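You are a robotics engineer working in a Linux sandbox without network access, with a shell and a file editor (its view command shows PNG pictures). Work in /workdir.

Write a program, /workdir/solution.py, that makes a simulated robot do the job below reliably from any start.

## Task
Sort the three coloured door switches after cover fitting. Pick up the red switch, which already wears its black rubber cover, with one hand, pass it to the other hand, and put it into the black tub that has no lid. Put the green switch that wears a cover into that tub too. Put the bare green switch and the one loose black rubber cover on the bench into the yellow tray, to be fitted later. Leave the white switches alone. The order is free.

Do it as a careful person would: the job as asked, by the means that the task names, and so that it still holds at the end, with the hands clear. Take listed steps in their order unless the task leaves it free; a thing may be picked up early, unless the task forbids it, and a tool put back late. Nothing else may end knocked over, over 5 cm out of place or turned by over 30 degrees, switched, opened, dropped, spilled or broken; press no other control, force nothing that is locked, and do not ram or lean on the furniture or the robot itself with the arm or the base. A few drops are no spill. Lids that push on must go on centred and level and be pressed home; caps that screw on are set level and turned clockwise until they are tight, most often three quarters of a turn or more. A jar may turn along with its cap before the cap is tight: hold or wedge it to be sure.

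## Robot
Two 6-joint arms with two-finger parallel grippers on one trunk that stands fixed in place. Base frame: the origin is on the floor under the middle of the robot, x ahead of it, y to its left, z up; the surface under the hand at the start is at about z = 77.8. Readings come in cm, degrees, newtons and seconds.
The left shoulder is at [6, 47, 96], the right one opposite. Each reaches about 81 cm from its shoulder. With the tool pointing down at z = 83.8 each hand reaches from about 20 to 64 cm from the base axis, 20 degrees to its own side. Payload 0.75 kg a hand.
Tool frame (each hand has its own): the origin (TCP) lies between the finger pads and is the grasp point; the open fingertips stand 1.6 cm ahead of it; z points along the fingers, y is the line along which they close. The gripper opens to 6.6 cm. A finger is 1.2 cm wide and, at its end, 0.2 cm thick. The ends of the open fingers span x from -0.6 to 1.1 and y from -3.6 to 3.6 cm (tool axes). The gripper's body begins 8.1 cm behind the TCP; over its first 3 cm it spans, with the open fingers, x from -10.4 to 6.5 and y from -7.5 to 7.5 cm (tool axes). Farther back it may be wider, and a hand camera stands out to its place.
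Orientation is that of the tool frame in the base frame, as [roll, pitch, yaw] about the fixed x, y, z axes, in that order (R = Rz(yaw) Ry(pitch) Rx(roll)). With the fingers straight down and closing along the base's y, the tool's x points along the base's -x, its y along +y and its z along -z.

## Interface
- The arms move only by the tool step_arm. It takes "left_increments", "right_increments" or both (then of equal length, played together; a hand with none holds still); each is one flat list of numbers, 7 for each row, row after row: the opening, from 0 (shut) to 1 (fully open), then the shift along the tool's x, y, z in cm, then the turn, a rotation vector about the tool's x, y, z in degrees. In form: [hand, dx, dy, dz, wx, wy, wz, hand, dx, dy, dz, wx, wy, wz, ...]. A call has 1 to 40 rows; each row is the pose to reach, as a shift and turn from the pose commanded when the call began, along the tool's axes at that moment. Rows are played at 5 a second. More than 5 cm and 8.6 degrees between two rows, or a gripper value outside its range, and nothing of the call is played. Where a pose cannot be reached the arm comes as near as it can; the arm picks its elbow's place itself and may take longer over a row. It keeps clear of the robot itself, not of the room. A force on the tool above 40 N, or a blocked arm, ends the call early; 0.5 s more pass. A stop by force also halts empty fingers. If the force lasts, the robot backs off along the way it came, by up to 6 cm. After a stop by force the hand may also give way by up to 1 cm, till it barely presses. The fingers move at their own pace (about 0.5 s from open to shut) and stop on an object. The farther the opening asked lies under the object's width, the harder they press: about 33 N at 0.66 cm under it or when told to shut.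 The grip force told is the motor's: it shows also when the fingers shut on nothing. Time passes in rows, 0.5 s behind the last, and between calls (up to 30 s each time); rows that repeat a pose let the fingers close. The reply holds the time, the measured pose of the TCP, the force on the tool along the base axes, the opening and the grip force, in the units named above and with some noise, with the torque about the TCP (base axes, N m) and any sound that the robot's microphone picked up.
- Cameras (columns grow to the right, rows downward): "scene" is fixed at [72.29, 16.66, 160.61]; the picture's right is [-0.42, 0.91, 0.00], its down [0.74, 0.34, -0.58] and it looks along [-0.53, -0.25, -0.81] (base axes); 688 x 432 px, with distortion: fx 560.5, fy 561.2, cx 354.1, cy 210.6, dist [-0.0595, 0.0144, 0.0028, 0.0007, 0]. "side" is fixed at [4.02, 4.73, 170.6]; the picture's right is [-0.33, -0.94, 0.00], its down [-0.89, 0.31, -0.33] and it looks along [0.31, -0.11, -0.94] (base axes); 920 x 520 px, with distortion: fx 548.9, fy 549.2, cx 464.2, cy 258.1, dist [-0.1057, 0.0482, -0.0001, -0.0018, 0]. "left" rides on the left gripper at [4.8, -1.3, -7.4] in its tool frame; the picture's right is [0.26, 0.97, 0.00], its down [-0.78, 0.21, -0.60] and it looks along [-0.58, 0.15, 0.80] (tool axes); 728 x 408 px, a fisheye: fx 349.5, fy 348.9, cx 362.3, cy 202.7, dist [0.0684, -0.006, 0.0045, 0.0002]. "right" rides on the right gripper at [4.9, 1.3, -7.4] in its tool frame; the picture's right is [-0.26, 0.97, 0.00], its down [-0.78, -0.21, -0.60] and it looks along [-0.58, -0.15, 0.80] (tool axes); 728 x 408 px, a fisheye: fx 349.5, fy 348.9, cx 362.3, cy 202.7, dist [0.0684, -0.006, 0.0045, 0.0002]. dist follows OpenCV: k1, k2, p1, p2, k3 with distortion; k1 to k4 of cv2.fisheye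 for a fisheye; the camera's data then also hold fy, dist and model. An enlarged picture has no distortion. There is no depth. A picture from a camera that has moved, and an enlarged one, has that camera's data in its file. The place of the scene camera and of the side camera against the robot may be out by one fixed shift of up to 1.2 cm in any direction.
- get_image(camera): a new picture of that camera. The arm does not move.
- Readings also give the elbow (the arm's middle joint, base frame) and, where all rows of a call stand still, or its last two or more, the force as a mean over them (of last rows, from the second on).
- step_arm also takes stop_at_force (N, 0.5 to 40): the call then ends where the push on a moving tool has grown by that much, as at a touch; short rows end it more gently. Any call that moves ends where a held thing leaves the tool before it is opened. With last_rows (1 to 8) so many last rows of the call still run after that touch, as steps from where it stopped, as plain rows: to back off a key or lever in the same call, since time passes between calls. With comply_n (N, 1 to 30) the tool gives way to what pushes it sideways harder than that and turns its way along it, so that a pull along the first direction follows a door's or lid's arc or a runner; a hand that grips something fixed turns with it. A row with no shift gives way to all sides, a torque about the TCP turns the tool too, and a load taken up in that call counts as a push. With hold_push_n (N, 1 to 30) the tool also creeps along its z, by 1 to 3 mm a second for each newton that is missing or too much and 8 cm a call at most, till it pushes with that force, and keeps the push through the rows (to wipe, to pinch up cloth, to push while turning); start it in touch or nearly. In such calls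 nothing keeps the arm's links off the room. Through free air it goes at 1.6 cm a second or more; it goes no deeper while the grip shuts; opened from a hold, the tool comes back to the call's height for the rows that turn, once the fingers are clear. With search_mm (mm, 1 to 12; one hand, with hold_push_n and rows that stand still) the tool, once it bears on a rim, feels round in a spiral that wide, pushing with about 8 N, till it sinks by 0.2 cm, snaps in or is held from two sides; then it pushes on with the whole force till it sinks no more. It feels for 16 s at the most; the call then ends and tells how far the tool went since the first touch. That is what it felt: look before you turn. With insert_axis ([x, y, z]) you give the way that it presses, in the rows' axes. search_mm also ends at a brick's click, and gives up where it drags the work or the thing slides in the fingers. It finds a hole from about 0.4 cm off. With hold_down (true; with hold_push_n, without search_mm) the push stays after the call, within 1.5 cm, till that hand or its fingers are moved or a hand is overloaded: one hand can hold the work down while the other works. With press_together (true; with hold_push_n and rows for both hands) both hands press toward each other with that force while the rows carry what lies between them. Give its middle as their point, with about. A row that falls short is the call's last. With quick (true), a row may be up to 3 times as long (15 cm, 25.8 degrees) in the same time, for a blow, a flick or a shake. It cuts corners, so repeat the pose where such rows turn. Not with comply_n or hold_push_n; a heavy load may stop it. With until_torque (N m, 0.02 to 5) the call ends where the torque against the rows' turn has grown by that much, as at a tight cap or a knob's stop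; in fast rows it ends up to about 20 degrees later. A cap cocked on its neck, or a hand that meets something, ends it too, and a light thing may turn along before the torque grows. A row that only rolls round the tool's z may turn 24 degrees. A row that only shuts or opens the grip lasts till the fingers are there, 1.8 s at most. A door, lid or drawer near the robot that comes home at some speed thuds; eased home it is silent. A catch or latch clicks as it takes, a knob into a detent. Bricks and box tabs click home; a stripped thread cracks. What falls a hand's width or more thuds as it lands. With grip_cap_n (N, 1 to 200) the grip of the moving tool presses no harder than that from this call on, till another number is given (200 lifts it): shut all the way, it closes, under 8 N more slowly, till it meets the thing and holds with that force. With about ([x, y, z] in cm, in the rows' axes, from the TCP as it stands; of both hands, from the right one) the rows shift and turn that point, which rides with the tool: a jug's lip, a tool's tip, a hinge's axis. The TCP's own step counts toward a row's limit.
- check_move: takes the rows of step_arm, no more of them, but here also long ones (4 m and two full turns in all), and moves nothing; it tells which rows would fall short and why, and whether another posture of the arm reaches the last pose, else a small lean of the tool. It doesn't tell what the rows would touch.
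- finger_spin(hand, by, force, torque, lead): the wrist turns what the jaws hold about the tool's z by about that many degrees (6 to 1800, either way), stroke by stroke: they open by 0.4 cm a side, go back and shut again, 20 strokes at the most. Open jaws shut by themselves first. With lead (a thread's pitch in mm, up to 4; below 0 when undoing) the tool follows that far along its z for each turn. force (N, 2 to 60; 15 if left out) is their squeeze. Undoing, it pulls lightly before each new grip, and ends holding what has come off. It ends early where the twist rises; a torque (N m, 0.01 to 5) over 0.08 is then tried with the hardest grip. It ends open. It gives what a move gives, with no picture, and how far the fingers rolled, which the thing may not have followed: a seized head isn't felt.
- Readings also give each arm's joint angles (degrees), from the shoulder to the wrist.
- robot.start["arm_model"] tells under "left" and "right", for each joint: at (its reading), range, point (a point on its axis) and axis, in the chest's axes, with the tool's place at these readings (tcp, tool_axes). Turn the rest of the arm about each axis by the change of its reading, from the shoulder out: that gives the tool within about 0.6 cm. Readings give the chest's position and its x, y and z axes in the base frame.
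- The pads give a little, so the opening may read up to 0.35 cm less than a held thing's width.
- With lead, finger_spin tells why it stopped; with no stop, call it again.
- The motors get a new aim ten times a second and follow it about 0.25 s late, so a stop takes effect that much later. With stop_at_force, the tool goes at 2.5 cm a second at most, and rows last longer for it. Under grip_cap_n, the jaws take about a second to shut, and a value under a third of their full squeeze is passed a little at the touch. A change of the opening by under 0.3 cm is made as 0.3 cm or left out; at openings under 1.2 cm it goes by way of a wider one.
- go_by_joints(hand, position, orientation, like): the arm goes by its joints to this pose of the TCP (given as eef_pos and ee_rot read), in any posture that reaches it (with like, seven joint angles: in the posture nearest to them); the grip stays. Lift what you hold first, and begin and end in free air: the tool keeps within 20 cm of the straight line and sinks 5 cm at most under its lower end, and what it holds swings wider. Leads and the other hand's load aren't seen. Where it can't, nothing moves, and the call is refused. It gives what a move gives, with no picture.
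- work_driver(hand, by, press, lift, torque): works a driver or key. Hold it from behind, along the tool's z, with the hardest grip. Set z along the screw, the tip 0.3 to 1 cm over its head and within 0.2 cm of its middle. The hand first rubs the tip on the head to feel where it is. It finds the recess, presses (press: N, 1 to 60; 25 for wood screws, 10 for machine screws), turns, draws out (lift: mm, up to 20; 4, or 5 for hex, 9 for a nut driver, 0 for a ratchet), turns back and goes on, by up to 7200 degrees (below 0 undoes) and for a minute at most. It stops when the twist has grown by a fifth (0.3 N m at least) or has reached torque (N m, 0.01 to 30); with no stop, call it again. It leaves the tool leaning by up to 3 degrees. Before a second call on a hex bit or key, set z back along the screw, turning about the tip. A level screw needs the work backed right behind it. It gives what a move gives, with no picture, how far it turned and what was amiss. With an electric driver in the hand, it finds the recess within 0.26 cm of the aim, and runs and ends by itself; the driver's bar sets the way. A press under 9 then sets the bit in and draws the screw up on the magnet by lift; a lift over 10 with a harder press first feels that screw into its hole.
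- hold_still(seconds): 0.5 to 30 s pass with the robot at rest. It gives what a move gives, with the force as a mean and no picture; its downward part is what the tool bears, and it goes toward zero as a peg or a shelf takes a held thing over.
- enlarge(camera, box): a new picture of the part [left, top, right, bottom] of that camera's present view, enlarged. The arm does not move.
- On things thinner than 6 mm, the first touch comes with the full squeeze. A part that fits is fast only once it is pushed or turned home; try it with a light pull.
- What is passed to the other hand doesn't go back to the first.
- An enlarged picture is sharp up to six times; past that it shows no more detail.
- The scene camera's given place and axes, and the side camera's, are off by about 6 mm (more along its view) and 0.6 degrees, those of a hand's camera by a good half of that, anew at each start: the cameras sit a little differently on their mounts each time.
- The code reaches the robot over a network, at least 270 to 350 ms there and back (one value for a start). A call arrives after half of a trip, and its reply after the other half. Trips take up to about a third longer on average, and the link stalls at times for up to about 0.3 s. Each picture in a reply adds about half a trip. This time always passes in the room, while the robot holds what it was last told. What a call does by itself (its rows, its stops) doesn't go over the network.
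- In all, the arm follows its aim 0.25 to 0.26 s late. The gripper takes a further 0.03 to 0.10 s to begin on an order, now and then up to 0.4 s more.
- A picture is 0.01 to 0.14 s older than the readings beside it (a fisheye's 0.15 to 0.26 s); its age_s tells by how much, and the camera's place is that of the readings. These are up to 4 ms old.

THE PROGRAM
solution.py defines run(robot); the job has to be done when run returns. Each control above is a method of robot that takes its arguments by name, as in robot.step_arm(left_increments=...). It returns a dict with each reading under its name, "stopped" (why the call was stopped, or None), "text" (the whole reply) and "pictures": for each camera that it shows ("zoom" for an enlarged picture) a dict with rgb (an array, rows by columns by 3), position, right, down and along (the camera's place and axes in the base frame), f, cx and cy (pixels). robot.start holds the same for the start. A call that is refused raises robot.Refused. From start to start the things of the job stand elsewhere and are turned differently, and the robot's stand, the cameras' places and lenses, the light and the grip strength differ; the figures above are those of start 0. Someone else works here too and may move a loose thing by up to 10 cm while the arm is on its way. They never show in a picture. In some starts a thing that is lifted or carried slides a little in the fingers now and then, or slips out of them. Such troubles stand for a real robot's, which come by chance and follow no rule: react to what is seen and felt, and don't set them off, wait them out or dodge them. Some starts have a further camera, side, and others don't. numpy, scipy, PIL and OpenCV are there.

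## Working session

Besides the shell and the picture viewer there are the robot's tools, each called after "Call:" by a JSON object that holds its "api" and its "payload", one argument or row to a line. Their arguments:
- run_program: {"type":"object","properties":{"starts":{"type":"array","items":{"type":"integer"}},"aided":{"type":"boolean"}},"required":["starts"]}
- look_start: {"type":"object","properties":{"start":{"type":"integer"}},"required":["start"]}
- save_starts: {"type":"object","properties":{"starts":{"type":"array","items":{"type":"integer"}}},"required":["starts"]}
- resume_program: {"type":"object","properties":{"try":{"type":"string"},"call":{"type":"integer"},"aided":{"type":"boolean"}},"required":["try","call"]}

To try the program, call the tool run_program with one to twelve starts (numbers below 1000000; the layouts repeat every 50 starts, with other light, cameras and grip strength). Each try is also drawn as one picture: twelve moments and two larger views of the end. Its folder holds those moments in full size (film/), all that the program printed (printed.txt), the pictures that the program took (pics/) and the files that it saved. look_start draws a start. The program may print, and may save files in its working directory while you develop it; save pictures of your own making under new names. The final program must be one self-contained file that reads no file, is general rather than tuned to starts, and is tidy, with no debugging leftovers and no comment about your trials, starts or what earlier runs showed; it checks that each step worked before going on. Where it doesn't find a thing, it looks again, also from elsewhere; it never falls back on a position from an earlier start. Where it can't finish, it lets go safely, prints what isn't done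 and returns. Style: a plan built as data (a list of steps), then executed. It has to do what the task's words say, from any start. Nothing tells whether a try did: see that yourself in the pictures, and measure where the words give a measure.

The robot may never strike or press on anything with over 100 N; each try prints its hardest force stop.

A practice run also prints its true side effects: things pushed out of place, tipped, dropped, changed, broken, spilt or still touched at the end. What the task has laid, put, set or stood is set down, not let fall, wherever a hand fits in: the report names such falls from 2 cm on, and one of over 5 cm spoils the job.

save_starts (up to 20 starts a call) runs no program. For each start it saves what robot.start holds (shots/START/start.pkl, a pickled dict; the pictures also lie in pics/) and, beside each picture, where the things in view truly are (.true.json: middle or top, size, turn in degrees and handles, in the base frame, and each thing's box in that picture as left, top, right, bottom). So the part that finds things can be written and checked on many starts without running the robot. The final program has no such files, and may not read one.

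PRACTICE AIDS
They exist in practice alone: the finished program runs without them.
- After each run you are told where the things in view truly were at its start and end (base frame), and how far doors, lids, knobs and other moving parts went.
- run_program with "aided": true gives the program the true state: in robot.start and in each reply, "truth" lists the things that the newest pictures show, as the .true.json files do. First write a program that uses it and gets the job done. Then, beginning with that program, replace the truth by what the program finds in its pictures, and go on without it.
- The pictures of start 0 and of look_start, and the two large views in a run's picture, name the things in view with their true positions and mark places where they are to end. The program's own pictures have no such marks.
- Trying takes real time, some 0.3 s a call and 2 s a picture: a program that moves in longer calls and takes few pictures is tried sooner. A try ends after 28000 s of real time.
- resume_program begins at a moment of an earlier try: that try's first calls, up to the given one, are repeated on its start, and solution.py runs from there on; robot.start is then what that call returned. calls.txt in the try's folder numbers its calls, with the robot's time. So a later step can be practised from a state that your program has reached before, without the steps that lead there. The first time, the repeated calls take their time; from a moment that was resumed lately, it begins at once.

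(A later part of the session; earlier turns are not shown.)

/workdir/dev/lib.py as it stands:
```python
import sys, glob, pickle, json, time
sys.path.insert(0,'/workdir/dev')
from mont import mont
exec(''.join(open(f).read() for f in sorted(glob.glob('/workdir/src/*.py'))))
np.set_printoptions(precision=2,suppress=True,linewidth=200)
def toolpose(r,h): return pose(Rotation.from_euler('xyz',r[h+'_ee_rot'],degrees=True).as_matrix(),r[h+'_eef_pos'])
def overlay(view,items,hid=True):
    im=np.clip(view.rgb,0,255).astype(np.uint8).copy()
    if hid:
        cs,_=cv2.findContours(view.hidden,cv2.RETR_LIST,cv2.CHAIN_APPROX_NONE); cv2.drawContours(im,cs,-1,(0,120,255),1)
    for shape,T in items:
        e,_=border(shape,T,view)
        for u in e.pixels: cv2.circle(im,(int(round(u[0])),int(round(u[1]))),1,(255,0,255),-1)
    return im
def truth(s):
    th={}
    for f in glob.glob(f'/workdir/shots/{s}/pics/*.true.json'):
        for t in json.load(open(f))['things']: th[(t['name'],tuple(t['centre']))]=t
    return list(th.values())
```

```bash
cd /workdir && cat src/c_robot.py src/d_planning.py
```

```text
# ---------------------------------------------------------------- arms and cameras

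JOINT_LIMITS = np.array([(-120, 140), (-98, 66), (24, 155), (-140, 140), (6, 123), (-173, 173)]).T
JOINT_PLAY = np.array([0.5, 1.9, 0.9, 0.5, 0.5, 0.5])  # what friction swallows at a reversal
TRAVEL_Z = BENCH_Z + 9.0  # a hand and its load cross the bench above this, clear of every rim
GRIP_FORCE = 18
Load = namedtuple("Load", "part pose width")  # the pose is in the tool frame


class Chain:
    """Kinematics of one arm, from the model that the robot reports."""

    def __init__(self, start, hand):
        model = start["arm_model"][hand]
        chest = pose(np.transpose(start["chest axes"]), start["chest position"])
        self.used = np.ptp(model["range"], axis=1) > 0
        self.rest = np.array(model["at"])[self.used]
        self.points = place(chest, model["point"])[self.used]
        self.axes = np.array([unit(chest[:3, :3] @ a) for a in np.array(model["axis"])[self.used]])
        axes = Rotation.from_matrix(np.transpose(model["tool_axes"])).as_matrix()
        self.tool = chest @ pose(axes, model["tcp"])
        self.shoulder, elbow, wrist = self.points[[1, 2, 4]]
        self.wrist = place(inv(self.tool), wrist)
        self.span = 0.995 * (norm(elbow - self.shoulder) + norm(wrist - elbow))

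    def forward(self, joints):
        """The tool's pose, and the point and axis of each joint."""
        link, points, axes = np.eye(4), [], []
        spins = turn(self.axes * (joints - self.rest)[:, None])
        for point, axis, spin in zip(self.points, self.axes, spins):
            points.append(place(link, point))
            axes.append(link[:3, :3] @ axis)
            link = link @ pose(spin, point - spin @ point)
        return link @ self.tool, np.array(points), np.array(axes)

    def approach(self, target, joints):
        """The joints nearest to the given ones that reach a pose, and by how much they miss it."""
        for _ in range(25):
            tool, points, axes = self.forward(joints)
            error = np.r_[target[:3, 3] - tool[:3, 3], 20 * np.radians(turn_between(tool, target))]
            if norm(error) < 0.005:
                break
            slopes = np.hstack([np.cross(axes, tool[:3, 3] - points), 20 * axes])
            step = np.degrees(np.linalg.solve(slopes @ slopes.T + np.eye(6) / 50, slopes @ error))
            joints = joints + step * min(1, 20 / np.abs(step).max())
        return joints, norm(error)

    def within_span(self, target):
        return norm(place(target, self.wrist) - self.shoulder) < self.span

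    def solve(self, target):
        """Joints for a pose with the elbow up and the wrist unflipped, or None."""
        if not self.within_span(target):
            return None
        tool, _, axes = self.forward(self.rest)
        seed = self.rest + np.eye(6)[5] * (turn_between(tool, target) @ axes[5])
        joints, miss = self.approach(target, seed)
        joints = (joints + 180) % 360 - 180
        within = np.array_equal(joints, np.clip(joints, *JOINT_LIMITS))
        return joints if within and miss < 0.05 else None

    def strain(self, *targets):
        """Cost of working near a limit or with the arm stretched; infinite if out of reach."""
        worst = 0
        for target in targets:
            joints = self.solve(target)
            if joints is None:
                return np.inf
            worst = max(worst, 4 * ramp(np.abs(JOINT_LIMITS - joints).min(), 24, 0) ** 2,
                        8 * ramp(joints[2], 66, 38) ** 2)
        return worst


class Arm:
    """One arm with its gripper. Moves make up for the joints' friction and check where they end."""

    def __init__(self, robot, hand):
        self.robot, self.hand, self.chain = robot, hand, Chain(robot.start, hand)
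        self.opening, self.load, self.slack = FULL_OPENING, None, np.zeros(6)
        self.read(robot.start)
        side = np.sign(self.chain.shoulder[1])
        self.parking = pose(FINGERS_DOWN, (30, 34 * side, BENCH_Z + 28))

    def read(self, reply):
        axes = Rotation.from_euler("xyz", reply[f"{self.hand}_ee_rot"], degrees=True).as_matrix()
        self.tool = pose(axes, reply[f"{self.hand}_eef_pos"])
        self.angles = np.array(reply[f"{self.hand}_joint angles"])[self.chain.used]
        self.width = reply[f"{self.hand}_gripper_width"]

    def joints(self):
        return self.chain.approach(self.tool, self.angles)[0]

    def solids(self):
        """Convex solids that together enclose the arm."""
        _, points, _ = self.chain.forward(self.angles)
        links = [np.vstack([end + box(*[(-5, 5)] * 3) for end in points[list(ends)]])
                 for ends in ((1, 2), (2, 4), (4, 5))]
        return links + [place(self.tool, piece) for piece in finger_pieces(self.width) + [PALM]]

    def raised(self, tool):
        """The pose lifted until the hand and its load are at travel height."""
        points = Gripper.at(self.opening if self.load is None else self.load.width).corners
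        if self.load:
            points = np.vstack([points, place(self.load.pose, PARTS[self.load.part].corners)])
        return shifted(tool, Z * max(TRAVEL_Z - place(tool, points)[:, 2].min(), 0))

    def send(self, rows):
        value = self.opening / FULL_OPENING
        flat = [round(float(number), 4) for row in rows for number in (value, *row)]
        reply = self.robot.step_arm(**{f"{self.hand}_increments": flat}, grip_cap_n=GRIP_FORCE)
        self.read(reply)
        return reply["stopped"]

    def lost_load(self):
        return self.load is not None and self.width < 0.45 * self.load.width

    def set_opening(self, opening):
        """Open to a width, or with 0 shut the fingers, and wait till they rest."""
        self.opening, before = min(opening, FULL_OPENING), np.inf
        for _ in range(4):
            if min(abs(self.width - before), abs(self.width - self.opening)) < 0.1:
                return
            before = self.width
            self.send([np.zeros(6)] * 3)

    def release(self):
        width, self.load = self.load.width, None
        self.set_opening(width + RELEASE_ROOM)

    def joint_path(self, target, pace):
        """Rows of joints that carry the TCP along a straight line, easing in and out."""
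        start, goal = self.joints(), self.chain.solve(target)
        if goal is None:
            raise Failed(f"the {self.hand} hand cannot reach {target[:3, 3].round(1)}")
        line = target[:3, 3] - self.tool[:3, 3]
        blend = [self.chain.forward(start + (goal - start) * s)[0] for s in np.linspace(0, 1, 9)]
        swing = 8 * max(norm(turn_between(a, b)) for a, b in zip(blend, blend[1:]))
        count = int(1.5 * max(norm(line) / pace, swing / 4.5)) + 2
        path = []
        for time in np.linspace(0, 1, count + 1)[1:]:
            share = time * time * (3 - 2 * time)
            joints = start + (goal - start) * share
            way = pose(self.chain.forward(joints)[0][:3, :3], self.tool[:3, 3] + line * share)
            path.append(self.chain.approach(way, joints)[0])
        return path + path[-1:]

    def follow(self, path):
        """Play rows of joints, each led by the slack that its joint has to take up."""
        start = self.joints()
        slacks = [self.slack]
        for step in np.diff([start] + path, axis=0):
            slacks.append(np.clip(slacks[-1] + 15 * step, -JOINT_PLAY / 2, JOINT_PLAY / 2))
        aims = np.array([start] + path) + slacks
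        origin = inv(self.chain.forward(aims[0])[0])
        steps = [origin @ self.chain.forward(aim)[0] for aim in aims[1:]]
        stopped = self.send([np.r_[step[:3, 3], turn_between(np.eye(4), step)] for step in steps])
        now = self.joints()
        row = np.argmin(norm(aims - slacks - now, axis=1)) if stopped else -1
        stuck = np.clip(aims[row] - now, -JOINT_PLAY / 2, JOINT_PLAY / 2)
        self.slack = np.where(np.abs(now - start) > 0.3, slacks[row], stuck)
        if self.lost_load():
            raise Failed(f"the {self.load.part} has left the {self.hand} hand")
        if stopped:
            raise Failed(f"the {self.hand} arm was stopped: {stopped}")

    def miss(self, target):
        return max(norm(target[:3, 3] - self.tool[:3, 3]), norm(turn_between(self.tool, target)) / 6)

    def move(self, target, pace=2.8, tolerance=0.7, passes=3):
        for _ in range(passes):
            if self.miss(target) < tolerance:
                return
            path = self.joint_path(target, pace)
            for first in range(0, len(path), 34):
                self.follow(path[first:first + 34])
            if self.miss(target) > 2.5:
                raise Failed(f"the {self.hand} hand ends {self.miss(target):.1f} cm off its aim")

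    def ease_to(self, target):
        """One slow move. If something stops the hand short, take the push off and say so."""
        way = unit(target[:3, 3] - self.tool[:3, 3])
        self.follow(self.joint_path(target, 0.6))
        short = (target[:3, 3] - self.tool[:3, 3]) @ way
        if short > 0.28:
            self.send([np.r_[-short * way @ self.tool[:3, :3], 0, 0, 0]] * 2)
        return short > 0.28

    def rise(self):
        """Go up to travel height, drawing in toward the shoulder if straight up is out of reach."""
        above, inward = self.raised(self.tool), unit((self.chain.shoulder - self.tool[:3, 3]) * (1, 1, 0))
        ways = (shifted(above, distance * inward) for distance in (0, 1, 2, 4, 7))
        self.move(next((way for way in ways if self.chain.solve(way) is not None), above),
                  pace=1.8, tolerance=1.0)

    def withdraw(self):
        """Rise from wherever the hand is, forgetting a load that is gone."""
        self.send([np.zeros(6)])
        if self.lost_load():
            self.load = None
        self.rise()

    def travel(self, target, bend=None):
        """Rise, cross the bench (by way of a bend, if given) and come down to the target."""
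        self.rise()
        if bend is not None:
            self.move(self.raised(pose(self.tool[:3, :3], bend)), tolerance=1.5)
        self.move(self.raised(target), tolerance=1.0)
        self.move(target, pace=1.8)

    def park(self):
        if self.miss(self.parking) > 2:
            self.travel(self.parking)


class Camera:
    """A fixed camera. Its views mask the arms."""

    def __init__(self, robot, name, arms):
        self.robot, self.name, self.arms = robot, name, arms
        self.gains = white_balance(robot.start["pictures"][name])
        self.lens = View(robot.start["pictures"][name], self.gains)

    def develop(self, picture):
        view = View(picture, self.gains)
        view.hide([solid for arm in self.arms for solid in arm.solids()])
        return view

    def view(self):
        return self.develop(self.robot.get_image(camera=self.name)["pictures"][self.name])

    def close_view(self, point, radius=5.0):
        """An enlarged view round a point."""
        size = np.array(self.lens.hidden.shape[::-1])
        half = int(np.clip(radius * self.lens.scale(point), 30, size.min() / 2))
        middle = np.clip(self.lens.project(point), half, size - half).astype(int)
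        corners = [int(value) for value in (*(middle - half), *(middle + half))]
        view = self.develop(self.robot.enlarge(camera=self.name, box=corners)["pictures"]["zoom"])
        return view.shrunk(min(1.0, 70 / view.scale(point)))


class HandCamera(Camera):
    """The camera on a hand. Its place on the mount is found from how it sees the fingers."""

    def __init__(self, robot, arm, other):
        super().__init__(robot, arm.hand, [other])
        self.arm = arm
        self.told_mount = self.mount = inv(arm.tool) @ self.lens.pose
        self.finger_sights = [(copy.copy(self.lens), arm.width)]

    def calibrate(self):
        picture = self.robot.get_image(camera=self.name)["pictures"][self.name]
        self.finger_sights.append((View(picture, self.gains), self.arm.width))
        for view, _ in self.finger_sights:
            view.pose = self.told_mount
        fingers, support = calibrate_on_fingers(self.finger_sights)
        self.mount = inv(fingers) @ self.told_mount
        return support

    def develop(self, picture):
        self.arm.tool = camera_pose(picture) @ inv(self.told_mount)
        view = View(picture, self.gains)
        view.pose = self.arm.tool @ self.mount
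        view.hide([place(self.arm.tool, along_edges(piece, 0.5))
                   for piece in finger_pieces(self.arm.width)])
        return view

    def close_view(self, point, radius=5.0):
        self.lens.pose = self.arm.tool @ self.mount
        return super().close_view(point, radius)


# ---------------------------------------------------------------- choosing poses for the hands

PAD_X = 0.3  # the middle line of the finger pads, along the tool's x
BITE = 0.9  # how far the fingertips reach past a grip point
TIP_CLEARANCE = 0.15  # between the fingertips and the surface under a part
LOOK_DISTANCE = 12
Grasp = namedtuple("Grasp", "grip pose opening")  # the pose is the tool's, in the part's frame


def cheapest(options, further_costs):
    """The best of (cost, option) pairs and its whole cost; None if there is no possible one.

    further_costs(option) yields more costs, which are worked out only while the option can win.
    """
    best, least = None, np.inf
    for cost, option in sorted(options, key=lambda pair: pair[0]):
        if cost >= least:
            break
        for cost in itertools.accumulate(further_costs(option), initial=cost):
            if cost >= least:
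                break
        else:
            best, least = option, cost
    return best, least


def crowding(gap, wanted):
    return np.inf if gap < 0.2 else 6 * ramp(gap, wanted, 0) ** 2


def looking_at(point, axes, distance=LOOK_DISTANCE):
    """Tool pose from which the hand camera sees a point in the clear, ahead of the fingers."""
    return pose(axes, point - axes @ (-0.2 * distance, 0, distance))


def leaning_hands(tilts, yaws):
    """(tilt, tool axes) for fingers that point down or lean in one of eight directions."""
    for tilt, yaw in itertools.product(tilts, yaws):
        for heading in range(0, 360, 45) if tilt else [0]:
            yield tilt, turn(turn(Z * heading) @ X * tilt) @ turn(Z * yaw) @ FINGERS_DOWN


def plan_look(arm, point, distance):
    options = [(tilt / 15 + norm(turn_between(arm.tool, pose(axes))) / 180,
                looking_at(point, axes, distance))
               for tilt, axes in leaning_hands((0, 15, 30, 40), range(0, 360, 90))]
    return cheapest(options, lambda tool: [arm.chain.strain(arm.raised(tool))])[0]


def grasp_along(grip, across, along, room=JAW_ROOMS[0]):
    axes = np.column_stack([np.cross(across, along), across, along])
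    origin = grip.point - axes @ (PAD_X, 0, FINGERTIP[2] - BITE)
    return Grasp(grip, pose(axes, origin), grip.width + room)


def awkwardness(shape, grasp):
    """Cost of fingers that meet the part off the grip, may hit it coming in, or hide it."""
    _, point, axis, width = grasp.grip
    wider = shape.surface[np.abs((shape.surface - point) @ axis) > width / 2 + 0.15]
    closed = Gripper.at(width).gap(grasp.pose, wider)
    opened = Gripper.at(grasp.opening).gap(grasp.pose, shape.surface)
    hidden = ramp(place(inv(grasp.pose), shape.centre)[0], 0, -1.5)
    return 5 * max(0.3 - closed, 0) + crowding(opened, 1.0) + hidden


def repeats(grasp, failed):
    """How many of the failed grasps are like this one."""
    return sum(norm(turn_between(grasp.pose, other.pose)) < 12 for other in failed)


def resting_down(shape, where):
    """The way down in a lying part's own frame: its nearest resting side's, if that is near."""
    down = where[:3, :3].T @ -Z
    nearest = min(shape.downs, key=lambda side: angle(side, down))
    return unit(nearest) if angle(nearest, down) < 12 else down


def grasps_from_above(shape, where, names):
    """(cost, grasp) pairs for a lying part, with the fingertips just clear of the surface."""
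    down = resting_down(shape, where)
    floor = (shape.corners @ down).max()
    leans = (0, 12, -12, 24, -24, 35, -35)
    for grip, side, lean, room in itertools.product(shape.grips, (1, -1), leans, JAW_ROOMS):
        across = side * grip.axis
        if grip.name in names and abs(across @ down) < 0.6:
            along = turn(across * lean) @ unit(down - across * (across @ down))
            grasp = grasp_along(grip, across, along, room)
            tips = place(grasp.pose, Gripper.at(grasp.opening).corners)
            lift = max((tips @ down).max() - floor + TIP_CLEARANCE, 0) / (along @ down)
            if lift < BITE + 0.25:
                cost = names[grip.name] + (angle(along, down) / 20) ** 2 + lift
                yield cost, grasp._replace(pose=backed_off(grasp.pose, lift))


def plan_grasp(arm, shape, where, names, obstacles, failed):
    """Best grasp of a lying part among the named grips (name: cost), unlike those that failed."""
    def further_costs(grasp):
        tool, hand = where @ grasp.pose, Gripper.at(grasp.opening)
        way = [tool, backed_off(tool, 3), backed_off(tool, 6), shifted(tool, 3 * Z)]
        look = looking_at(place(where, shape.centre), tool[:3, :3])
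        yield repeats(grasp, failed) + norm(turn_between(arm.tool, tool)) / 300
        yield awkwardness(shape, grasp)
        yield crowding(min(hand.gap(step, obstacles) for step in way), 1.6)
        yield arm.chain.strain(tool, shifted(arm.raised(tool), Z), look)

    return cheapest(grasps_from_above(shape, where, names), further_costs)


def plan_set_down(arm, spots, walls, neighbours):
    """Tool pose that lays the load on one of the (cost, floor point) spots, as flat as can be."""
    shape, hand = PARTS[arm.load.part], Gripper.at(arm.load.width + RELEASE_ROOM)
    corners, centre = place(arm.load.pose, shape.corners), place(arm.load.pose, shape.centre)
    body = place(arm.load.pose, shape.surface[::12])
    wall_tree, neighbour_tree = cKDTree(walls[:, :2]), cKDTree(neighbours[:, :2])
    options = []
    for tilt, axes in leaning_hands((0, 12, 24, 34), range(0, 360, 30)):
        offset = axes @ centre
        offset[2] = (np.vstack([corners, hand.corners]) @ axes[2]).min()
        drop = centre @ axes[2] - offset[2]
        cost = 1.5 * drop + (tilt / 30) ** 2 + norm(turn_between(arm.tool, pose(axes))) / 200
        options += [(cost + extra, pose(axes, spot - offset)) for extra, spot in spots]

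    def further_costs(tool):
        yield 0 if arm.chain.within_span(shifted(tool, 9 * Z)) else np.inf
        outline = place(tool, body)[:, :2]
        yield crowding(wall_tree.query(outline)[0].min(), 3.0)
        yield 5 * ramp(neighbour_tree.query(outline)[0].min(), 1.5, 0) ** 2
        yield 5 * ramp(hand.gap(tool, neighbours), 1.5, 0) ** 2
        yield 2.5 * crowding(min(hand.gap(shifted(tool, z * Z), walls) for z in (0, 3)), 2.8)
        yield arm.chain.strain(tool, shifted(tool, 9 * Z))

    return cheapest(options, further_costs)


def spots_inside(container, where, empty):
    """Floor points of a container; the first part is best laid off the middle, to leave room."""
    length, width = container.half - 4
    return [(empty * max(3 - abs(x), 0), place(where, (x, y, container.floor)))
            for x in np.linspace(-length, length, 7) for y in np.linspace(-width, width, 5)]


def plan_meeting(giver, taker, spots, obstacles, failed):
    """Where the giver holds its load out, and the taker's grasp: the hands meet in a V."""
    load, shape = giver.load, PARTS[giver.load.part]
    holding, giver_hand = inv(load.pose), Gripper.at(load.width + RELEASE_ROOM)
    in_the_way = place(holding, giver_hand.surface())
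    grasps = []
    for grip, side, roll in itertools.product(BODY_GRIPS, (1, -1), range(0, 360, 15)):
        grasp = grasp_along(grip, side * grip.axis, turn(grip.axis * roll) @ Y)
        along, spread = grasp.pose[:3, 2], angle(grasp.pose[:3, 2], holding[:3, 2])
        if 70 < spread < 125:
            hand = Gripper.at(grasp.opening)
            boot_first = 4 * max(along[1], 0)
            cost = awkwardness(shape, grasp) + crowding(hand.gap(grasp.pose, in_the_way), 1.2)
            grasps.append((cost + boot_first + abs(spread - 90) / 30 + repeats(grasp, failed), grasp))
    sideways = unit(giver.chain.shoulder - taker.chain.shoulder)
    options = []
    for cost, grasp in sorted(grasps, key=lambda pair: pair[0])[:4]:
        giving, taking = holding[:3, 2], grasp.pose[:3, 2]
        for heading, lean in itertools.product((0, 20, -20), (0, 12, -12)):
            level = Rotation.align_vectors([-Z, sideways], [unit(giving + taking), unit(taking - giving)])
            axes = turn(Z * heading) @ turn(X * lean) @ level[0].as_matrix()
            for extra, spot in spots:
                part = giver.raised(pose(axes, spot - axes @ shape.centre) @ holding) @ load.pose
                options.append((cost + extra + (abs(heading) + abs(lean)) / 40, (part, grasp)))

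    def further_costs(option):
        part, grasp = option
        giving, taking = part @ holding, part @ grasp.pose
        gap = min(giver_hand.gap(giving, obstacles), Gripper.at(FULL_OPENING).gap(taking, obstacles))
        yield crowding(gap, 2.5)
        yield giver.chain.strain(giving, backed_off(giving, 7))
        yield taker.chain.strain(taking, looking_at(part[:3, 3], taking[:3, :3]))

    return cheapest(options, further_costs)


def plan_bend(start, end, container, where):
    """A point to go by so that a load stays away from above a container; None if there is no need."""
    def cost(bend):
        way = np.vstack([np.linspace(start, bend, 12), np.linspace(bend, end, 12)])
        return (norm(bend - start) + norm(end - bend)
                + 4 * max(container.depth_inside(where, way).max() + 5, 0))

    corners = place(where, box(*[(-half - 5, half + 5) for half in container.half], [0]))
    bends = [np.r_[corner[:2], start[2]] for corner in corners if corner[0] > min(start[0], end[0]) - 1]
    best = min([start] + bends, key=cost)
    return best if cost(best) < cost(start) - 1 else None
```

```bash
cd /workdir && cat src/e_job.py; cat dev/tail.py dev/faults.py dev/refit.py dev/show.py
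```

```text
# ---------------------------------------------------------------- the job

Step = namedtuple("Step", "action part container", defaults=(None, None))
Sighting = namedtuple("Sighting", "pose camera")

TRIES = 7  # failures allowed for each part
SAME_SPOT = 2.8  # sightings closer together than this are of one thing
PLAIN_GRIPS = {"body": 0, "middle": 0, "tab": 1.5, "socket": 1.5, "ends": 3.5}  # name: cost
PASSING_GRIPS = {"tab": 0}  # leaves the body free for the other hand
LOOKOUTS = np.array([(x, y, BENCH_Z + 1) for x in (32, 43, 54) for y in (3, -20, 26, -40, 44)])


def build_plan():
    routes = [("bare green switch", "tray", ("pick", "put", "inspect")),
              ("loose cover", "tray", ("pick", "put", "inspect")),
              ("covered green switch", "tub", ("pick", "put", "inspect")),
              ("red switch", "tub", ("pick", "hand_over", "put", "inspect"))]
    return ([Step("prepare")]
            + [Step(action, part, container) for part, container, actions in routes for action in actions]
            + [Step("inspect", part, container) for part, container, _ in routes[:-1]]
            + [Step("clear_hands")])


class Job:
    """Carries out a plan. A step raises Failed if it did not work, and its part is begun again."""

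    def __init__(self, robot, plan):
        self.plan, self.setbacks = plan, (Failed, robot.Refused)
        left, right = self.arms = Arm(robot, "left"), Arm(robot, "right")
        self.other = {left: right, right: left}
        self.eyes = {arm: HandCamera(robot, arm, self.other[arm]) for arm in self.arms}
        self.fixed = [Camera(robot, name, self.arms) for name in ("scene", "side")
                      if name in robot.start["pictures"]]
        self.containers = {}  # name: Sighting
        self.origins = {}  # part: the bench point it was first taken from
        self.stowed = {}  # part: (container, pose in that container)
        self.takers = {}  # part: the arm it has been passed to
        self.offsets = defaultdict(list)  # camera: where parts were gripped minus where it saw them
        self.false_leads = defaultdict(list)  # (part, camera): places a closer look did not bear out
        self.failed_grasps = defaultdict(list)

    def execute(self):
        """Work through the plan; give the steps that could not be done."""
        queue, failures, undone = list(self.plan), Counter(), []
        while queue:
            step = queue.pop(0)
            try:
                getattr(self, step.action)(step)
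            except self.setbacks as setback:
                print(f"{step.action} {step.part or ''}: {setback}")
                failures[step.part] += 1
                self.on_each_arm(Arm.withdraw)
                if failures[step.part] < TRIES:
                    before = self.plan[:self.plan.index(step)]
                    queue = [s for s in before if s.part and s.part == step.part] + [step] + queue
                else:
                    undone.append(step)
                    queue = [s for s in queue if s.part != step.part or s.part is None]
                    self.on_each_arm(self.put_back)
        return undone

    def on_each_arm(self, action):
        for arm in self.arms:
            try:
                action(arm)
            except self.setbacks as setback:
                print(f"{action.__name__}: {setback}")

    # ------------------------------------------------------------ finding things

    def holder(self, part):
        return next((arm for arm in self.arms if arm.load and arm.load.part == part), None)

    def vantages(self, points=LOOKOUTS, distances=(22,)):
        """Cameras to look through: the fixed ones, then a free hand's over each of the points."""
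        yield from self.fixed
        for distance, point in itertools.product(distances, points):
            for arm in sorted(self.arms, key=lambda arm: norm(arm.chain.shoulder - point)):
                lookout = plan_look(arm, point, distance) if arm.load is None else None
                if lookout is not None:
                    self.other[arm].park()
                    arm.set_opening(FULL_OPENING)
                    arm.travel(lookout)
                    yield self.eyes[arm]
                    break

    @staticmethod
    def identify(part, camera, spots):
        """Pose of a part that an enlarged view shows at one of the spots, or None."""
        for spot in spots[:3]:
            view = camera.close_view(spot)
            fit = measure_lying(PARTS[part], spot, view)
            if (merit(fit) > GOOD_FIT and norm(place(fit.pose, PARTS[part].centre) - spot) < SAME_SPOT
                    and not belongs_to_covered_switch(part, fit.pose, view)):
                return fit.pose
        return None

    def find_part(self, part):
        for camera in self.vantages():
            spots = [spot for spot in spots_of(PARTS[part].colour, camera.view())
                     if all(norm(spot - lead) > SAME_SPOT for lead in self.false_leads[part, camera])]
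            where = self.identify(part, camera, spots)
            if where is not None:
                return Sighting(where, camera)
        self.false_leads.clear()
        raise Failed(f"no camera shows the {part}")

    def find_inside(self, part, name, near):
        """Rough pose of a part in a container's frame, or None; a hand looks in near a given point."""
        shape, container, last = PARTS[part], CONTAINERS[name], self.containers[name].pose
        for camera in self.vantages([place(last, near)], (16, 24)):
            view = camera.view()
            fit = refine(container, last, view, (2, 2, 5, 2, 2, 0.4), reach=2.0)
            where = fit.pose if fit.score > GOOD_FIT else last
            spots = [spot for spot in spots_of(shape.colour, view)
                     if container.depth_inside(where, spot) > 0.7]
            if spots and (shape.colour != "black" or self.identify(part, camera, spots) is not None):
                return inv(where) @ shape.lying(shape.downs[0], 0, spots[0])
        return None

    def update_container(self, name, camera, view):
        """Confirm a container's place in a view or measure it anew; tell whether it was seen."""
        shape, last = CONTAINERS[name], self.containers.get(name)
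        if last and last.camera is camera and camera in self.fixed:
            fit = rate(shape, last.pose, view)
            if fit.score > 0.6 and fit.seen > 0.3:
                return True
        fit = measure_container(shape, view)
        if fit.score > GOOD_FIT and fit.seen > 0.55:
            end_for_end = last and last.pose[:3, 0] @ fit.pose[:3, 0] < 0
            self.containers[name] = Sighting(fit.pose @ pose(turn(Z * (180 if end_for_end else 0))), camera)
            return True
        return False

    def find_containers(self, names, cameras):
        for camera in cameras:
            view = camera.view()
            names = [name for name in names if not self.update_container(name, camera, view)]
            if not names:
                return True
        return False

    def container_pose(self, name, view=None):
        """A container's pose as the arms' readings have it, refined by a view from a hand."""
        where, camera = self.containers[name]
        where = shifted(where, np.median(self.offsets[camera] or [np.zeros(3)], axis=0))
        if view is not None:
            fit = refine(CONTAINERS[name], where, view, (2, 2, 3, 1.2, 1.2, 0.4), reach=1.6)
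            if fit.score > GOOD_FIT and fit.seen > 0.05:
                return fit.pose
        return where

    def contents(self, name, where):
        """Surface points of the parts that have been laid in a container."""
        return np.vstack([np.empty((0, 3))] + [
            place(where @ inside, PARTS[part].surface)
            for part, (container, inside) in self.stowed.items() if container == name])

    def obstacles(self, view=None):
        places = {name: self.container_pose(name, view) for name in CONTAINERS}
        return np.vstack([points for name, where in places.items() for points in
                          (place(where, CONTAINERS[name].surface), self.contents(name, where))])

    def measure(self, arm, part, expected):
        shape = PARTS[part]
        return measure_again(shape, expected, self.eyes[arm].close_view(place(expected, shape.centre)))

    # ------------------------------------------------------------ gripping and letting go

    def close_in(self, arm, part, where, grasp):
        """Bring the open fingers round a part, measuring it anew as they come nearer."""
        for standoff in (6, 2.5):
            arm.move(backed_off(where @ grasp.pose, standoff), pace=1.2, tolerance=0.3, passes=2)
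            where, score, _ = self.measure(arm, part, where)
            if score < GOOD_FIT:
                raise Failed(f"the {part} is no longer where it was seen")
        touching = arm.ease_to(where @ grasp.pose)
        fit = self.measure(arm, part, where)
        if fit.score > GOOD_FIT and fit.seen > 0.3:
            where = fit.pose
        if arm.miss(where @ grasp.pose) > 0.9:
            raise Failed(f"the {arm.hand} fingers are not round the {part}")
        if arm.miss(where @ grasp.pose) > 0.3 and not touching:
            arm.ease_to(where @ grasp.pose)
        return where

    @staticmethod
    def grip(arm, part, where, grasp):
        inside, wanted = inv(arm.tool) @ where, grasp.grip.width
        arm.set_opening(0)
        width = arm.width
        if abs(width + 0.1 - wanted) > 0.3 + 0.1 * wanted:
            arm.set_opening(grasp.opening)
            raise Failed(f"the fingers shut to {width} cm on a part {wanted} cm wide")
        arm.load = Load(part, shifted(inside, -Y * place(inside, grasp.grip.point)[1]), wanted)

    def check_grip(self, arm):
        """See how the load sits in the fingers now."""
        fit = self.measure(arm, arm.load.part, arm.tool @ arm.load.pose)
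        if fit.score > GOOD_FIT and fit.seen > 0.3:
            arm.load = arm.load._replace(pose=inv(arm.tool) @ fit.pose)

    @staticmethod
    def set_down(arm, target):
        """Lower the load till it meets the surface and let go; give the pose it was left in."""
        arm.move(shifted(target, 1.8 * Z), pace=1.2, tolerance=0.5)
        for height in (0.6, 0, -0.6, -1.2):
            if arm.ease_to(shifted(target, height * Z)):
                break
        if arm.tool[2, 3] - target[2, 3] > 2:
            raise Failed(f"the {arm.hand} hand met something above the floor")
        where = arm.tool @ arm.load.pose
        arm.ease_to(shifted(arm.tool, 0.3 * Z))  # so that the opening fingers drag nothing along
        arm.release()
        return where

    def put_back(self, arm):
        """Lay a load that cannot be delivered where a part has lain."""
        if arm.load:
            spots = [(part != arm.load.part, spot) for part, spot in self.origins.items()]
            target, _ = plan_set_down(arm, spots, self.obstacles(), np.empty((0, 3)))
            if target is None:
                raise Failed(f"there is no place to lay the {arm.load.part}")
            arm.travel(arm.raised(target))
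            self.set_down(arm, target)
            arm.rise()

    # ------------------------------------------------------------ the steps

    def prepare(self, _):
        for arm in self.arms:
            arm.park()
            arm.set_opening(2.5)
            if self.eyes[arm].calibrate() < 0.5:
                raise Failed(f"the {arm.hand} camera does not show its fingers clearly")

    def clear_hands(self, _=None):
        for arm in self.arms:
            arm.park()

    def choose_picker(self, step, where, grips):
        """The arm that grasps the part best and can go on with it, and its grasp."""
        options = []
        for arm in [self.takers[step.part]] if step.part in self.takers else self.arms:
            grasp, cost = plan_grasp(arm, PARTS[step.part], where, grips, self.obstacles(),
                                     self.failed_grasps[step.part])
            carrier = self.other[arm] if grips is PASSING_GRIPS else arm
            distance = norm(self.containers[step.container].pose[:3, 3] - carrier.chain.shoulder)
            options.append((cost + max(distance - 60, 0), (arm, grasp)))
        choice, _ = cheapest(options, lambda _: [])
        if choice is None:
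            raise Failed(f"no hand that may take the {step.part} reaches it")
        return choice

    def pick(self, step):
        part, shape = step.part, PARTS[step.part]
        if self.holder(part) or part in self.stowed:
            return
        self.clear_hands()
        if not self.find_containers(CONTAINERS, self.vantages()):
            raise Failed("no camera shows both the tub and the tray")
        to_pass = step._replace(action="hand_over") in self.plan and part not in self.takers
        if part in self.origins and not to_pass:
            inside = self.find_inside(part, step.container, Z)
            if inside is not None:
                print(f"the {part} has come to lie in the {step.container} and is left there")
                self.stowed[part] = step.container, inside
                return
        seen, camera = self.find_part(part)
        grips = PASSING_GRIPS if to_pass else PLAIN_GRIPS
        arm, grasp = self.choose_picker(step, seen, grips)

        self.other[arm].park()
        arm.set_opening(FULL_OPENING)
        middle = place(seen, shape.centre)
        arm.travel(arm.raised(looking_at(middle, (seen @ grasp.pose)[:3, :3])))
        view = self.eyes[arm].view()
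        spots = sorted(spots_of(shape.colour, view), key=lambda spot: norm(spot - middle))
        spots = [spot for spot in spots[:2] if norm(spot - middle) < 6] + [middle]
        where = self.identify(part, self.eyes[arm], spots)
        if where is None:
            self.false_leads[part, camera].append(middle)
            raise Failed(f"the {arm.hand} camera does not show the {part} where it was seen")

        grasp, _ = plan_grasp(arm, shape, where, grips, self.obstacles(view),
                              self.failed_grasps[part])
        if grasp is None:
            raise Failed(f"there is no room for the fingers round the {part}")
        arm.set_opening(grasp.opening)
        arm.travel(arm.raised(backed_off(where @ grasp.pose, 7)))
        self.failed_grasps[part].append(grasp)
        where = self.close_in(arm, part, where, grasp)
        self.grip(arm, part, where, grasp)
        self.failed_grasps[part].pop()

        offset = place(where, shape.centre) - middle
        if camera in self.fixed and norm(offset) < 3.5 and norm(turn_between(seen, where)) < 15:
            self.offsets[camera].append(offset)
        self.origins.setdefault(part, np.r_[place(where, shape.centre)[:2], BENCH_Z])
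        arm.rise()
        self.check_grip(arm)

    def meeting_spots(self):
        """(cost, point) pairs over free bench, where a dropped part would be found again."""
        nearest_x = min(origin[0] for origin in self.origins.values())
        spots = []
        for x, y in itertools.product(nearest_x + np.array([0, 3, 6, 10]), range(-15, 22, 3)):
            spot = np.array([x, y, BENCH_Z])
            room = min(-CONTAINERS[name].depth_inside(self.container_pose(name), spot)
                       for name in CONTAINERS)
            far = max(norm(spot - arm.chain.shoulder) for arm in self.arms)
            spots.append((3 * ramp(room, 8, 0) ** 2 + far / 20, spot))
        return sorted(spots, key=lambda pair: pair[0])[:15]

    def hand_over(self, step):
        part, giver = step.part, self.holder(step.part)
        if part in self.takers:
            return
        taker = self.other[giver]
        meeting, _ = plan_meeting(giver, taker, self.meeting_spots(), self.obstacles(),
                                  self.failed_grasps[part])
        if meeting is None:
            raise Failed(f"the hands cannot meet at the {part}")
        where, grasp = meeting
        taker.park()
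        giver.travel(where @ inv(giver.load.pose))
        where = giver.tool @ giver.load.pose
        taker.set_opening(grasp.opening)
        taker.travel(looking_at(where[:3, 3], (where @ grasp.pose)[:3, :3]))
        fit = measure_again(PARTS[part], where, self.eyes[taker].close_view(where[:3, 3], 7), reach=4)
        if fit.score < GOOD_FIT:
            raise Failed(f"the {taker.hand} camera does not show the {part} in the other hand")
        try:
            self.grip(taker, part, self.close_in(taker, part, fit.pose, grasp), grasp)
        except Failed:
            self.failed_grasps[part].append(grasp)
            taker.move(backed_off(taker.tool, 8), pace=1.2)
            raise
        self.takers[part] = taker
        giver.release()
        giver.move(backed_off(giver.tool, 7), pace=1.0)
        giver.park()
        self.check_grip(taker)

    def hover(self, arm, name):
        """Carry the load over a container; give the container's pose and the tool's for laying it."""
        container, (wrong,) = CONTAINERS[name], set(CONTAINERS) - {name}
        where = self.container_pose(name)
        for _ in range(4):
            contents = self.contents(name, where)
            target, _ = plan_set_down(arm, spots_inside(container, where, not len(contents)),
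                                      place(where, container.surface), contents)
            if target is None:
                raise Failed(f"the {arm.hand} hand cannot reach into the {name}")
            above, planned, held = arm.raised(target), where, arm.load.pose
            arm.travel(above, plan_bend(arm.tool[:3, 3], above[:3, 3], CONTAINERS[wrong],
                                        self.container_pose(wrong)))
            self.check_grip(arm)
            if not self.find_containers([name], self.fixed):
                arm.park()
                self.find_containers([name], self.vantages())
                arm.travel(above)
            where = self.container_pose(name, self.eyes[arm].view())
            shift = where[:3, 3] - planned[:3, 3]
            slide = np.abs(place(held, PARTS[arm.load.part].corners)
                           - place(arm.load.pose, PARTS[arm.load.part].corners)).max()
            if norm(shift) < 2.5 and abs(where[:3, 0] @ planned[:3, 0]) > 0.99 and slide < 0.6:
                return where, shifted(target, shift)
        raise Failed(f"the {name} is not seen twice in the same place")

    def put(self, step):
        if step.part in self.stowed:
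            return
        arm = self.holder(step.part)
        self.other[arm].park()
        where, target = self.hover(arm, step.container)
        arm.move(arm.raised(target), tolerance=0.6)
        self.stowed[step.part] = step.container, inv(where) @ self.set_down(arm, target)

    def inspect(self, step):
        """Make sure that the part lies in its container."""
        part, name = step.part, step.container
        self.clear_hands()
        self.find_containers([name], self.fixed)
        if self.find_inside(part, name, place(self.stowed[part][1], PARTS[part].centre)) is None:
            del self.stowed[part]
            raise Failed(f"the {part} is not seen in the {name}")


def run(robot):
    undone = Job(robot, build_plan()).execute()
    for step in undone:
        print(f"NOT DONE: {step.action} {step.part or ''}")
    if not undone:
        print("All four parts are sorted.")


# ================================================================ development only
import pickle as _pk, time as _time, os as _os
np.set_printoptions(precision=2, suppress=True, linewidth=200)
_state = {"n": 0, "clock": 0, "truth": None, "log": []}
def _say(*a): print(f"[{_state['clock']:6.1f}]", *a)
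def _overlay(view, items, tag):
    im = np.clip(view.rgb, 0, 255).astype(np.uint8).copy()
    cs, _ = cv2.findContours(view.hidden, cv2.RETR_LIST, cv2.CHAIN_APPROX_NONE); cv2.drawContours(im, cs, -1, (0, 120, 255), 1)
    for shape, T in items:
        e, _ = border(shape, T, view)
        for u in e.pixels: cv2.circle(im, (int(round(u[0])), int(round(u[1]))), 1, (255, 0, 255), -1)
    _state["n"] += 1
    cv2.putText(im, tag, (4, im.shape[0] - 8), 0, 0.6, (0, 255, 255), 2)
    cv2.imwrite(f"fit_{_state['n']:03d}.jpg", im[..., ::-1]); return _state["n"]
_depth = [0]
def _wrap_fit(name):
    inner = globals()[name]
    def outer(shape, *a, **k):
        _depth[0] += 1
        try: fit = inner(shape, *a, **k)
        finally: _depth[0] -= 1
        if _depth[0] == 0:
            view = [x for x in a if isinstance(x, View)][0]; who = [n for n, s in SHAPES.items() if s is shape][0]
            n = _overlay(view, [(shape, fit.pose)], f"{who} {fit.score:.2f} {fit.seen:.2f}")
            exp = [x for x in a if isinstance(x, np.ndarray) and x.shape == (4, 4)]
            d = f" moved {place(fit.pose, shape.centre) - place(exp[0], shape.centre)} rot {turn_between(exp[0], fit.pose).round(0)}" if exp else f" x {fit.pose[:3,0]} y {fit.pose[:3,1]}"
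            _say(f"   #{n} {name} {who} sc {fit.score:.2f} seen {fit.seen:.2f} at {place(fit.pose, shape.centre)}{d}")
            _state["log"].append((n, name, who, [x for x in a if not isinstance(x, View)], k, getattr(view, "source", None), fit.pose, fit.score))
        return fit
    globals()[name] = outer
for _n in ("rate", "refine", "measure_lying", "measure_again", "measure_container"): _wrap_fit(_n)
def _wrap(cls, name, before=None, after=None):
    inner = getattr(cls, name)
    def outer(self, *a, **k):
        if before: before(self, *a, **k)
        r = inner(self, *a, **k)
        if after: after(self, r, *a, **k)
        return r
    outer.__name__ = name; setattr(cls, name, outer)
for _n in ("prepare", "pick", "hand_over", "put", "inspect", "clear_hands"):
    _wrap(Job, _n, before=lambda s, step=None: step and _say("=====", *[x for x in step if x]))
def _after_move(arm, r, target, **k):
    if k.get("tolerance", 1) < 0.45: _say(f"   {arm.hand} at {arm.tool[:3,3]} err {arm.tool[:3,3]-target[:3,3]} rot {norm(turn_between(arm.tool,target)):.1f} F {_state['r'][arm.hand+'_ft_force']}")
_wrap(Arm, "move", after=_after_move)
_wrap(Arm, "set_opening", after=lambda arm, r, o: o < 6.5 and _say(f"   {arm.hand} opening {o:.1f} -> {arm.width} force {_state['r'][arm.hand+'_grasp_force']} F {_state['r']['left_ft_force']} {_state['r']['right_ft_force']}"))
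_wrap(HandCamera, "calibrate", after=lambda c, r: _say(f"   calib {c.name} {r:.2f} {c.mount[:3,3]-c.told_mount[:3,3]}"))
_wrap(Job, "close_in", before=lambda s, arm, part, where, grasp: _say(f"   grasp {arm.hand} {grasp.grip.name} axis {grasp.grip.axis} along {grasp.pose[:3,2]} q {arm.chain.solve(where@grasp.pose)}"))
_wrap(Job, "hover", after=lambda s, r, arm, name: _say(f"   set_down {r[1][:3,3]} z {r[1][:3,2]} q {arm.chain.solve(r[1])} gap {min(Gripper.at(arm.load.width + RELEASE_ROOM).gap(shifted(r[1], h * Z), place(r[0], CONTAINERS[name].surface)) for h in (0, 3)):.1f}"))
_wrap(Arm, "ease_to", after=lambda arm, r, t: _say(f"   {arm.hand} ease {arm.tool[:3,3]} err {arm.tool[:3,3]-t[:3,3]} rot {norm(turn_between(arm.tool,t)):.1f} touch {r} F {_state['r'][arm.hand+'_ft_force']}"))
def _tag_view(cam, view, picture): view.source = (_state["pic"], cam.name, cam.gains, view.pose, np.packbits(view.hidden))
for _c in (Camera, HandCamera): _wrap(_c, "develop", after=_tag_view)
class _Robot:
    def __init__(s, robot): s._r = robot; s.start = robot.start; s.Refused = robot.Refused; s.calls = 0; s.pics = []
    def __getattr__(s, name):
        def call(**k):
            r = getattr(s._r, name)(**k); s.calls += 1
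            if "clock" in r: _state["clock"] = r["clock"]; _state["r"] = r
            if name == "step_arm": _state.setdefault("moves", []).append((k, {a: b for a, b in r.items() if a not in ("pictures", "text")}))
            if r.get("stopped"): _say("   STOPPED call", s.calls, r["stopped"], "|", r["text"].split("\n")[0][:200])
            elif "microphone" in r["text"] or "sound" in r["text"] or "heard" in r["text"]: _say("   SOUND", r["text"][-200:])
            for p in r.get("pictures", {}).values():
                q = {k: v for k, v in p.items() if k != "rgb"}; q["png"] = cv2.imencode(".jpg", p["rgb"], [1, 97])[1]
                s.pics.append(q); _state["pic"] = len(s.pics) - 1
            return r
        return call
_print = print
def print(*a):
    if not str(a[0]).startswith("["): _state.setdefault("fails", []).append(f"{_state['clock']} {a[0]}")
    _state.setdefault("lines", []).append(" ".join(map(str, a)))
_run = run
def run(robot):
    _state["r"] = robot.start; r = _Robot(robot); t0 = _time.process_time()
    _say("cameras", list(robot.start["pictures"]))
    try: _run(r)
    finally:
        _say("failures:", _state.get("fails"))
        _say("calls", r.calls, "pics", len(r.pics), "cpu", round(_time.process_time() - t0))
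        open("trace.txt", "w").write("\n".join(_state["lines"])); _print("\n".join(_state.get("fails", [])))
        _pk.dump((_state["log"], r.pics), open("fits.pkl", "wb"))
        _pk.dump(({a: b for a, b in robot.start.items() if a != "pictures"}, _state.get("moves")), open("moves.pkl", "wb"))


# ================================================================ fault injection (development only)
_F = {}
_init = Job.__init__
def _job_init(self, robot, plan):
    rng = _F["rng"] = np.random.default_rng(int(abs(sum(robot.start["left_eef_pos"]) + 7 * sum(robot.start["right_eef_pos"])) * 100) + _SEED)
    if rng.random() < _P_NOSIDE:
        robot.start = dict(robot.start); robot.start["pictures"] = {k: v for k, v in robot.start["pictures"].items() if k != "side"}
        print("FAULT no side camera")
    _init(self, robot, plan); _F["job"] = self
    _F["drop"] = {p: rng.uniform(4, 150 if p == "red switch" else 62) for p in PARTS if rng.random() < _P_DROP}
    _F["rows"] = Counter()
    _F["moved"] = {p for p in PARTS if rng.random() < _P_MOVE}
    _F["slide"] = {p: rng.uniform(4, 150 if p == "red switch" else 80) for p in PARTS if rng.random() < _P_SLIDE}
Job.__init__ = _job_init
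_send = Arm.send
def _faulty_send(arm, rows):
    part = arm.load and arm.load.part; job = _F["job"]
    both = all(a.load for a in job.arms)
    if part and not both and len(rows) > 4:
        n0 = _F["rows"][part]; _F["rows"][part] += len(rows)
        if _F["slide"].get(part, 1e9) < _F["rows"][part]:
            del _F["slide"][part]; rng = _F["rng"]
            d = np.r_[0, rng.uniform(-15, 15), 0, rng.uniform(-.4, .4), 0, rng.uniform(-.4, .4)]
            arm.load = arm.load._replace(pose=pose(turn(d[:3]), d[3:] + Z - turn(d[:3]) @ Z) @ arm.load.pose); print(f"FAULT slide {part} {d}")
        if _F["drop"].get(part, 1e9) < _F["rows"][part]:
            k = max(int(_F["drop"].pop(part) - n0), 1); rows = rows[:k][:30]
            flat = [(0, *r) for r in rows] + [((arm.load.width + 2) / 6.6 if arm.load.width < 4.5 else 1, *rows[-1])] * 4 + [(0, *rows[-1])] * 6
            arm.read(arm.robot.step_arm(**{f"{arm.hand}_increments": [float(x) for r in flat for x in r]}))
            print(f"FAULT drop {part} from {arm.hand} at {arm.tool[:3,3]} width {arm.width}")
            return "injected slip"
    return _send(arm, rows)
Arm.send = _faulty_send
_find = Job.find_part
def _faulty_find(self, part):
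    s = _find(self, part)
    if part in _F["moved"]:
        _F["moved"].remove(part); rng = _F["rng"]; d = turn(Z * rng.uniform(0, 360)) @ X * rng.uniform(2, 10)
        print(f"FAULT moved {part} {d}")
        return Sighting(nudged(s.pose, PARTS[part].centre, np.r_[0, 0, rng.uniform(-40, 40), d]), s.camera)
    return s
Job.find_part = _faulty_find
from lib import *
def load(run):
    log,pics=pickle.load(open(glob.glob(f'/workdir/runs/{run}/fits.pkl')[0],'rb')); return {l[0]:l for l in log},pics
def view_of(l,pics):
    i,cam,gains,P,hid=l[5]; p=dict(pics[i]); p['rgb']=cv2.imdecode(p['png'],1)
    v=View(p,gains); v.pose=P; v.hidden=np.unpackbits(hid)[:v.hidden.size].reshape(v.hidden.shape)
    if 'dist' not in p: v=v.shrunk(min(1,70/v.scale(l[6][:3,3])))
    return v
if __name__=='__main__':
    log,pics=load(sys.argv[1]); ims=[];ns=[int(x) for x in sys.argv[2:]]
    for n in ns:
        l=log[n]; v=view_of(l,pics); sh=SHAPES[l[2]]; args=l[3][:1] if l[1]=='measure_lying' else l[3]
        t0=time.time()
        f=globals()[l[1]](sh,*args[:1],v,*args[1:],**l[4])
        print(n,l[1],l[2],f'was {l[7]:.2f} now {f.score:.2f} seen {f.seen:.2f}',place(f.pose,sh.centre),f.pose[:3,0],f.pose[:3,1],f'{time.time()-t0:.1f}s', sits_on_switch(f.pose,v) if sh.colour=='black' else '')
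        ims.append(overlay(v,[(sh,f.pose)]))
    cols=4 if len(ns)>6 else 3 if len(ns)>4 else 2 if len(ns)>1 else 1
    mont(ims,cols,min(1700//cols,728),'/workdir/view/a.png',ns)
import sys,cv2
sys.path.insert(0,'/workdir/dev')
from mont import mont
import glob
run=glob.glob(f'/workdir/runs/{sys.argv[1]}')[0]; ns=[int(x) for x in sys.argv[2:]]
ims=[cv2.imread(f'{run}/fit_{n:03d}.jpg')[...,::-1] for n in ns]
cols=4 if len(ns)>6 else 3 if len(ns)>4 else 2 if len(ns)>1 else 1
mont(ims,cols,min(1700//cols,728),'/workdir/view/a.png',ns)
```

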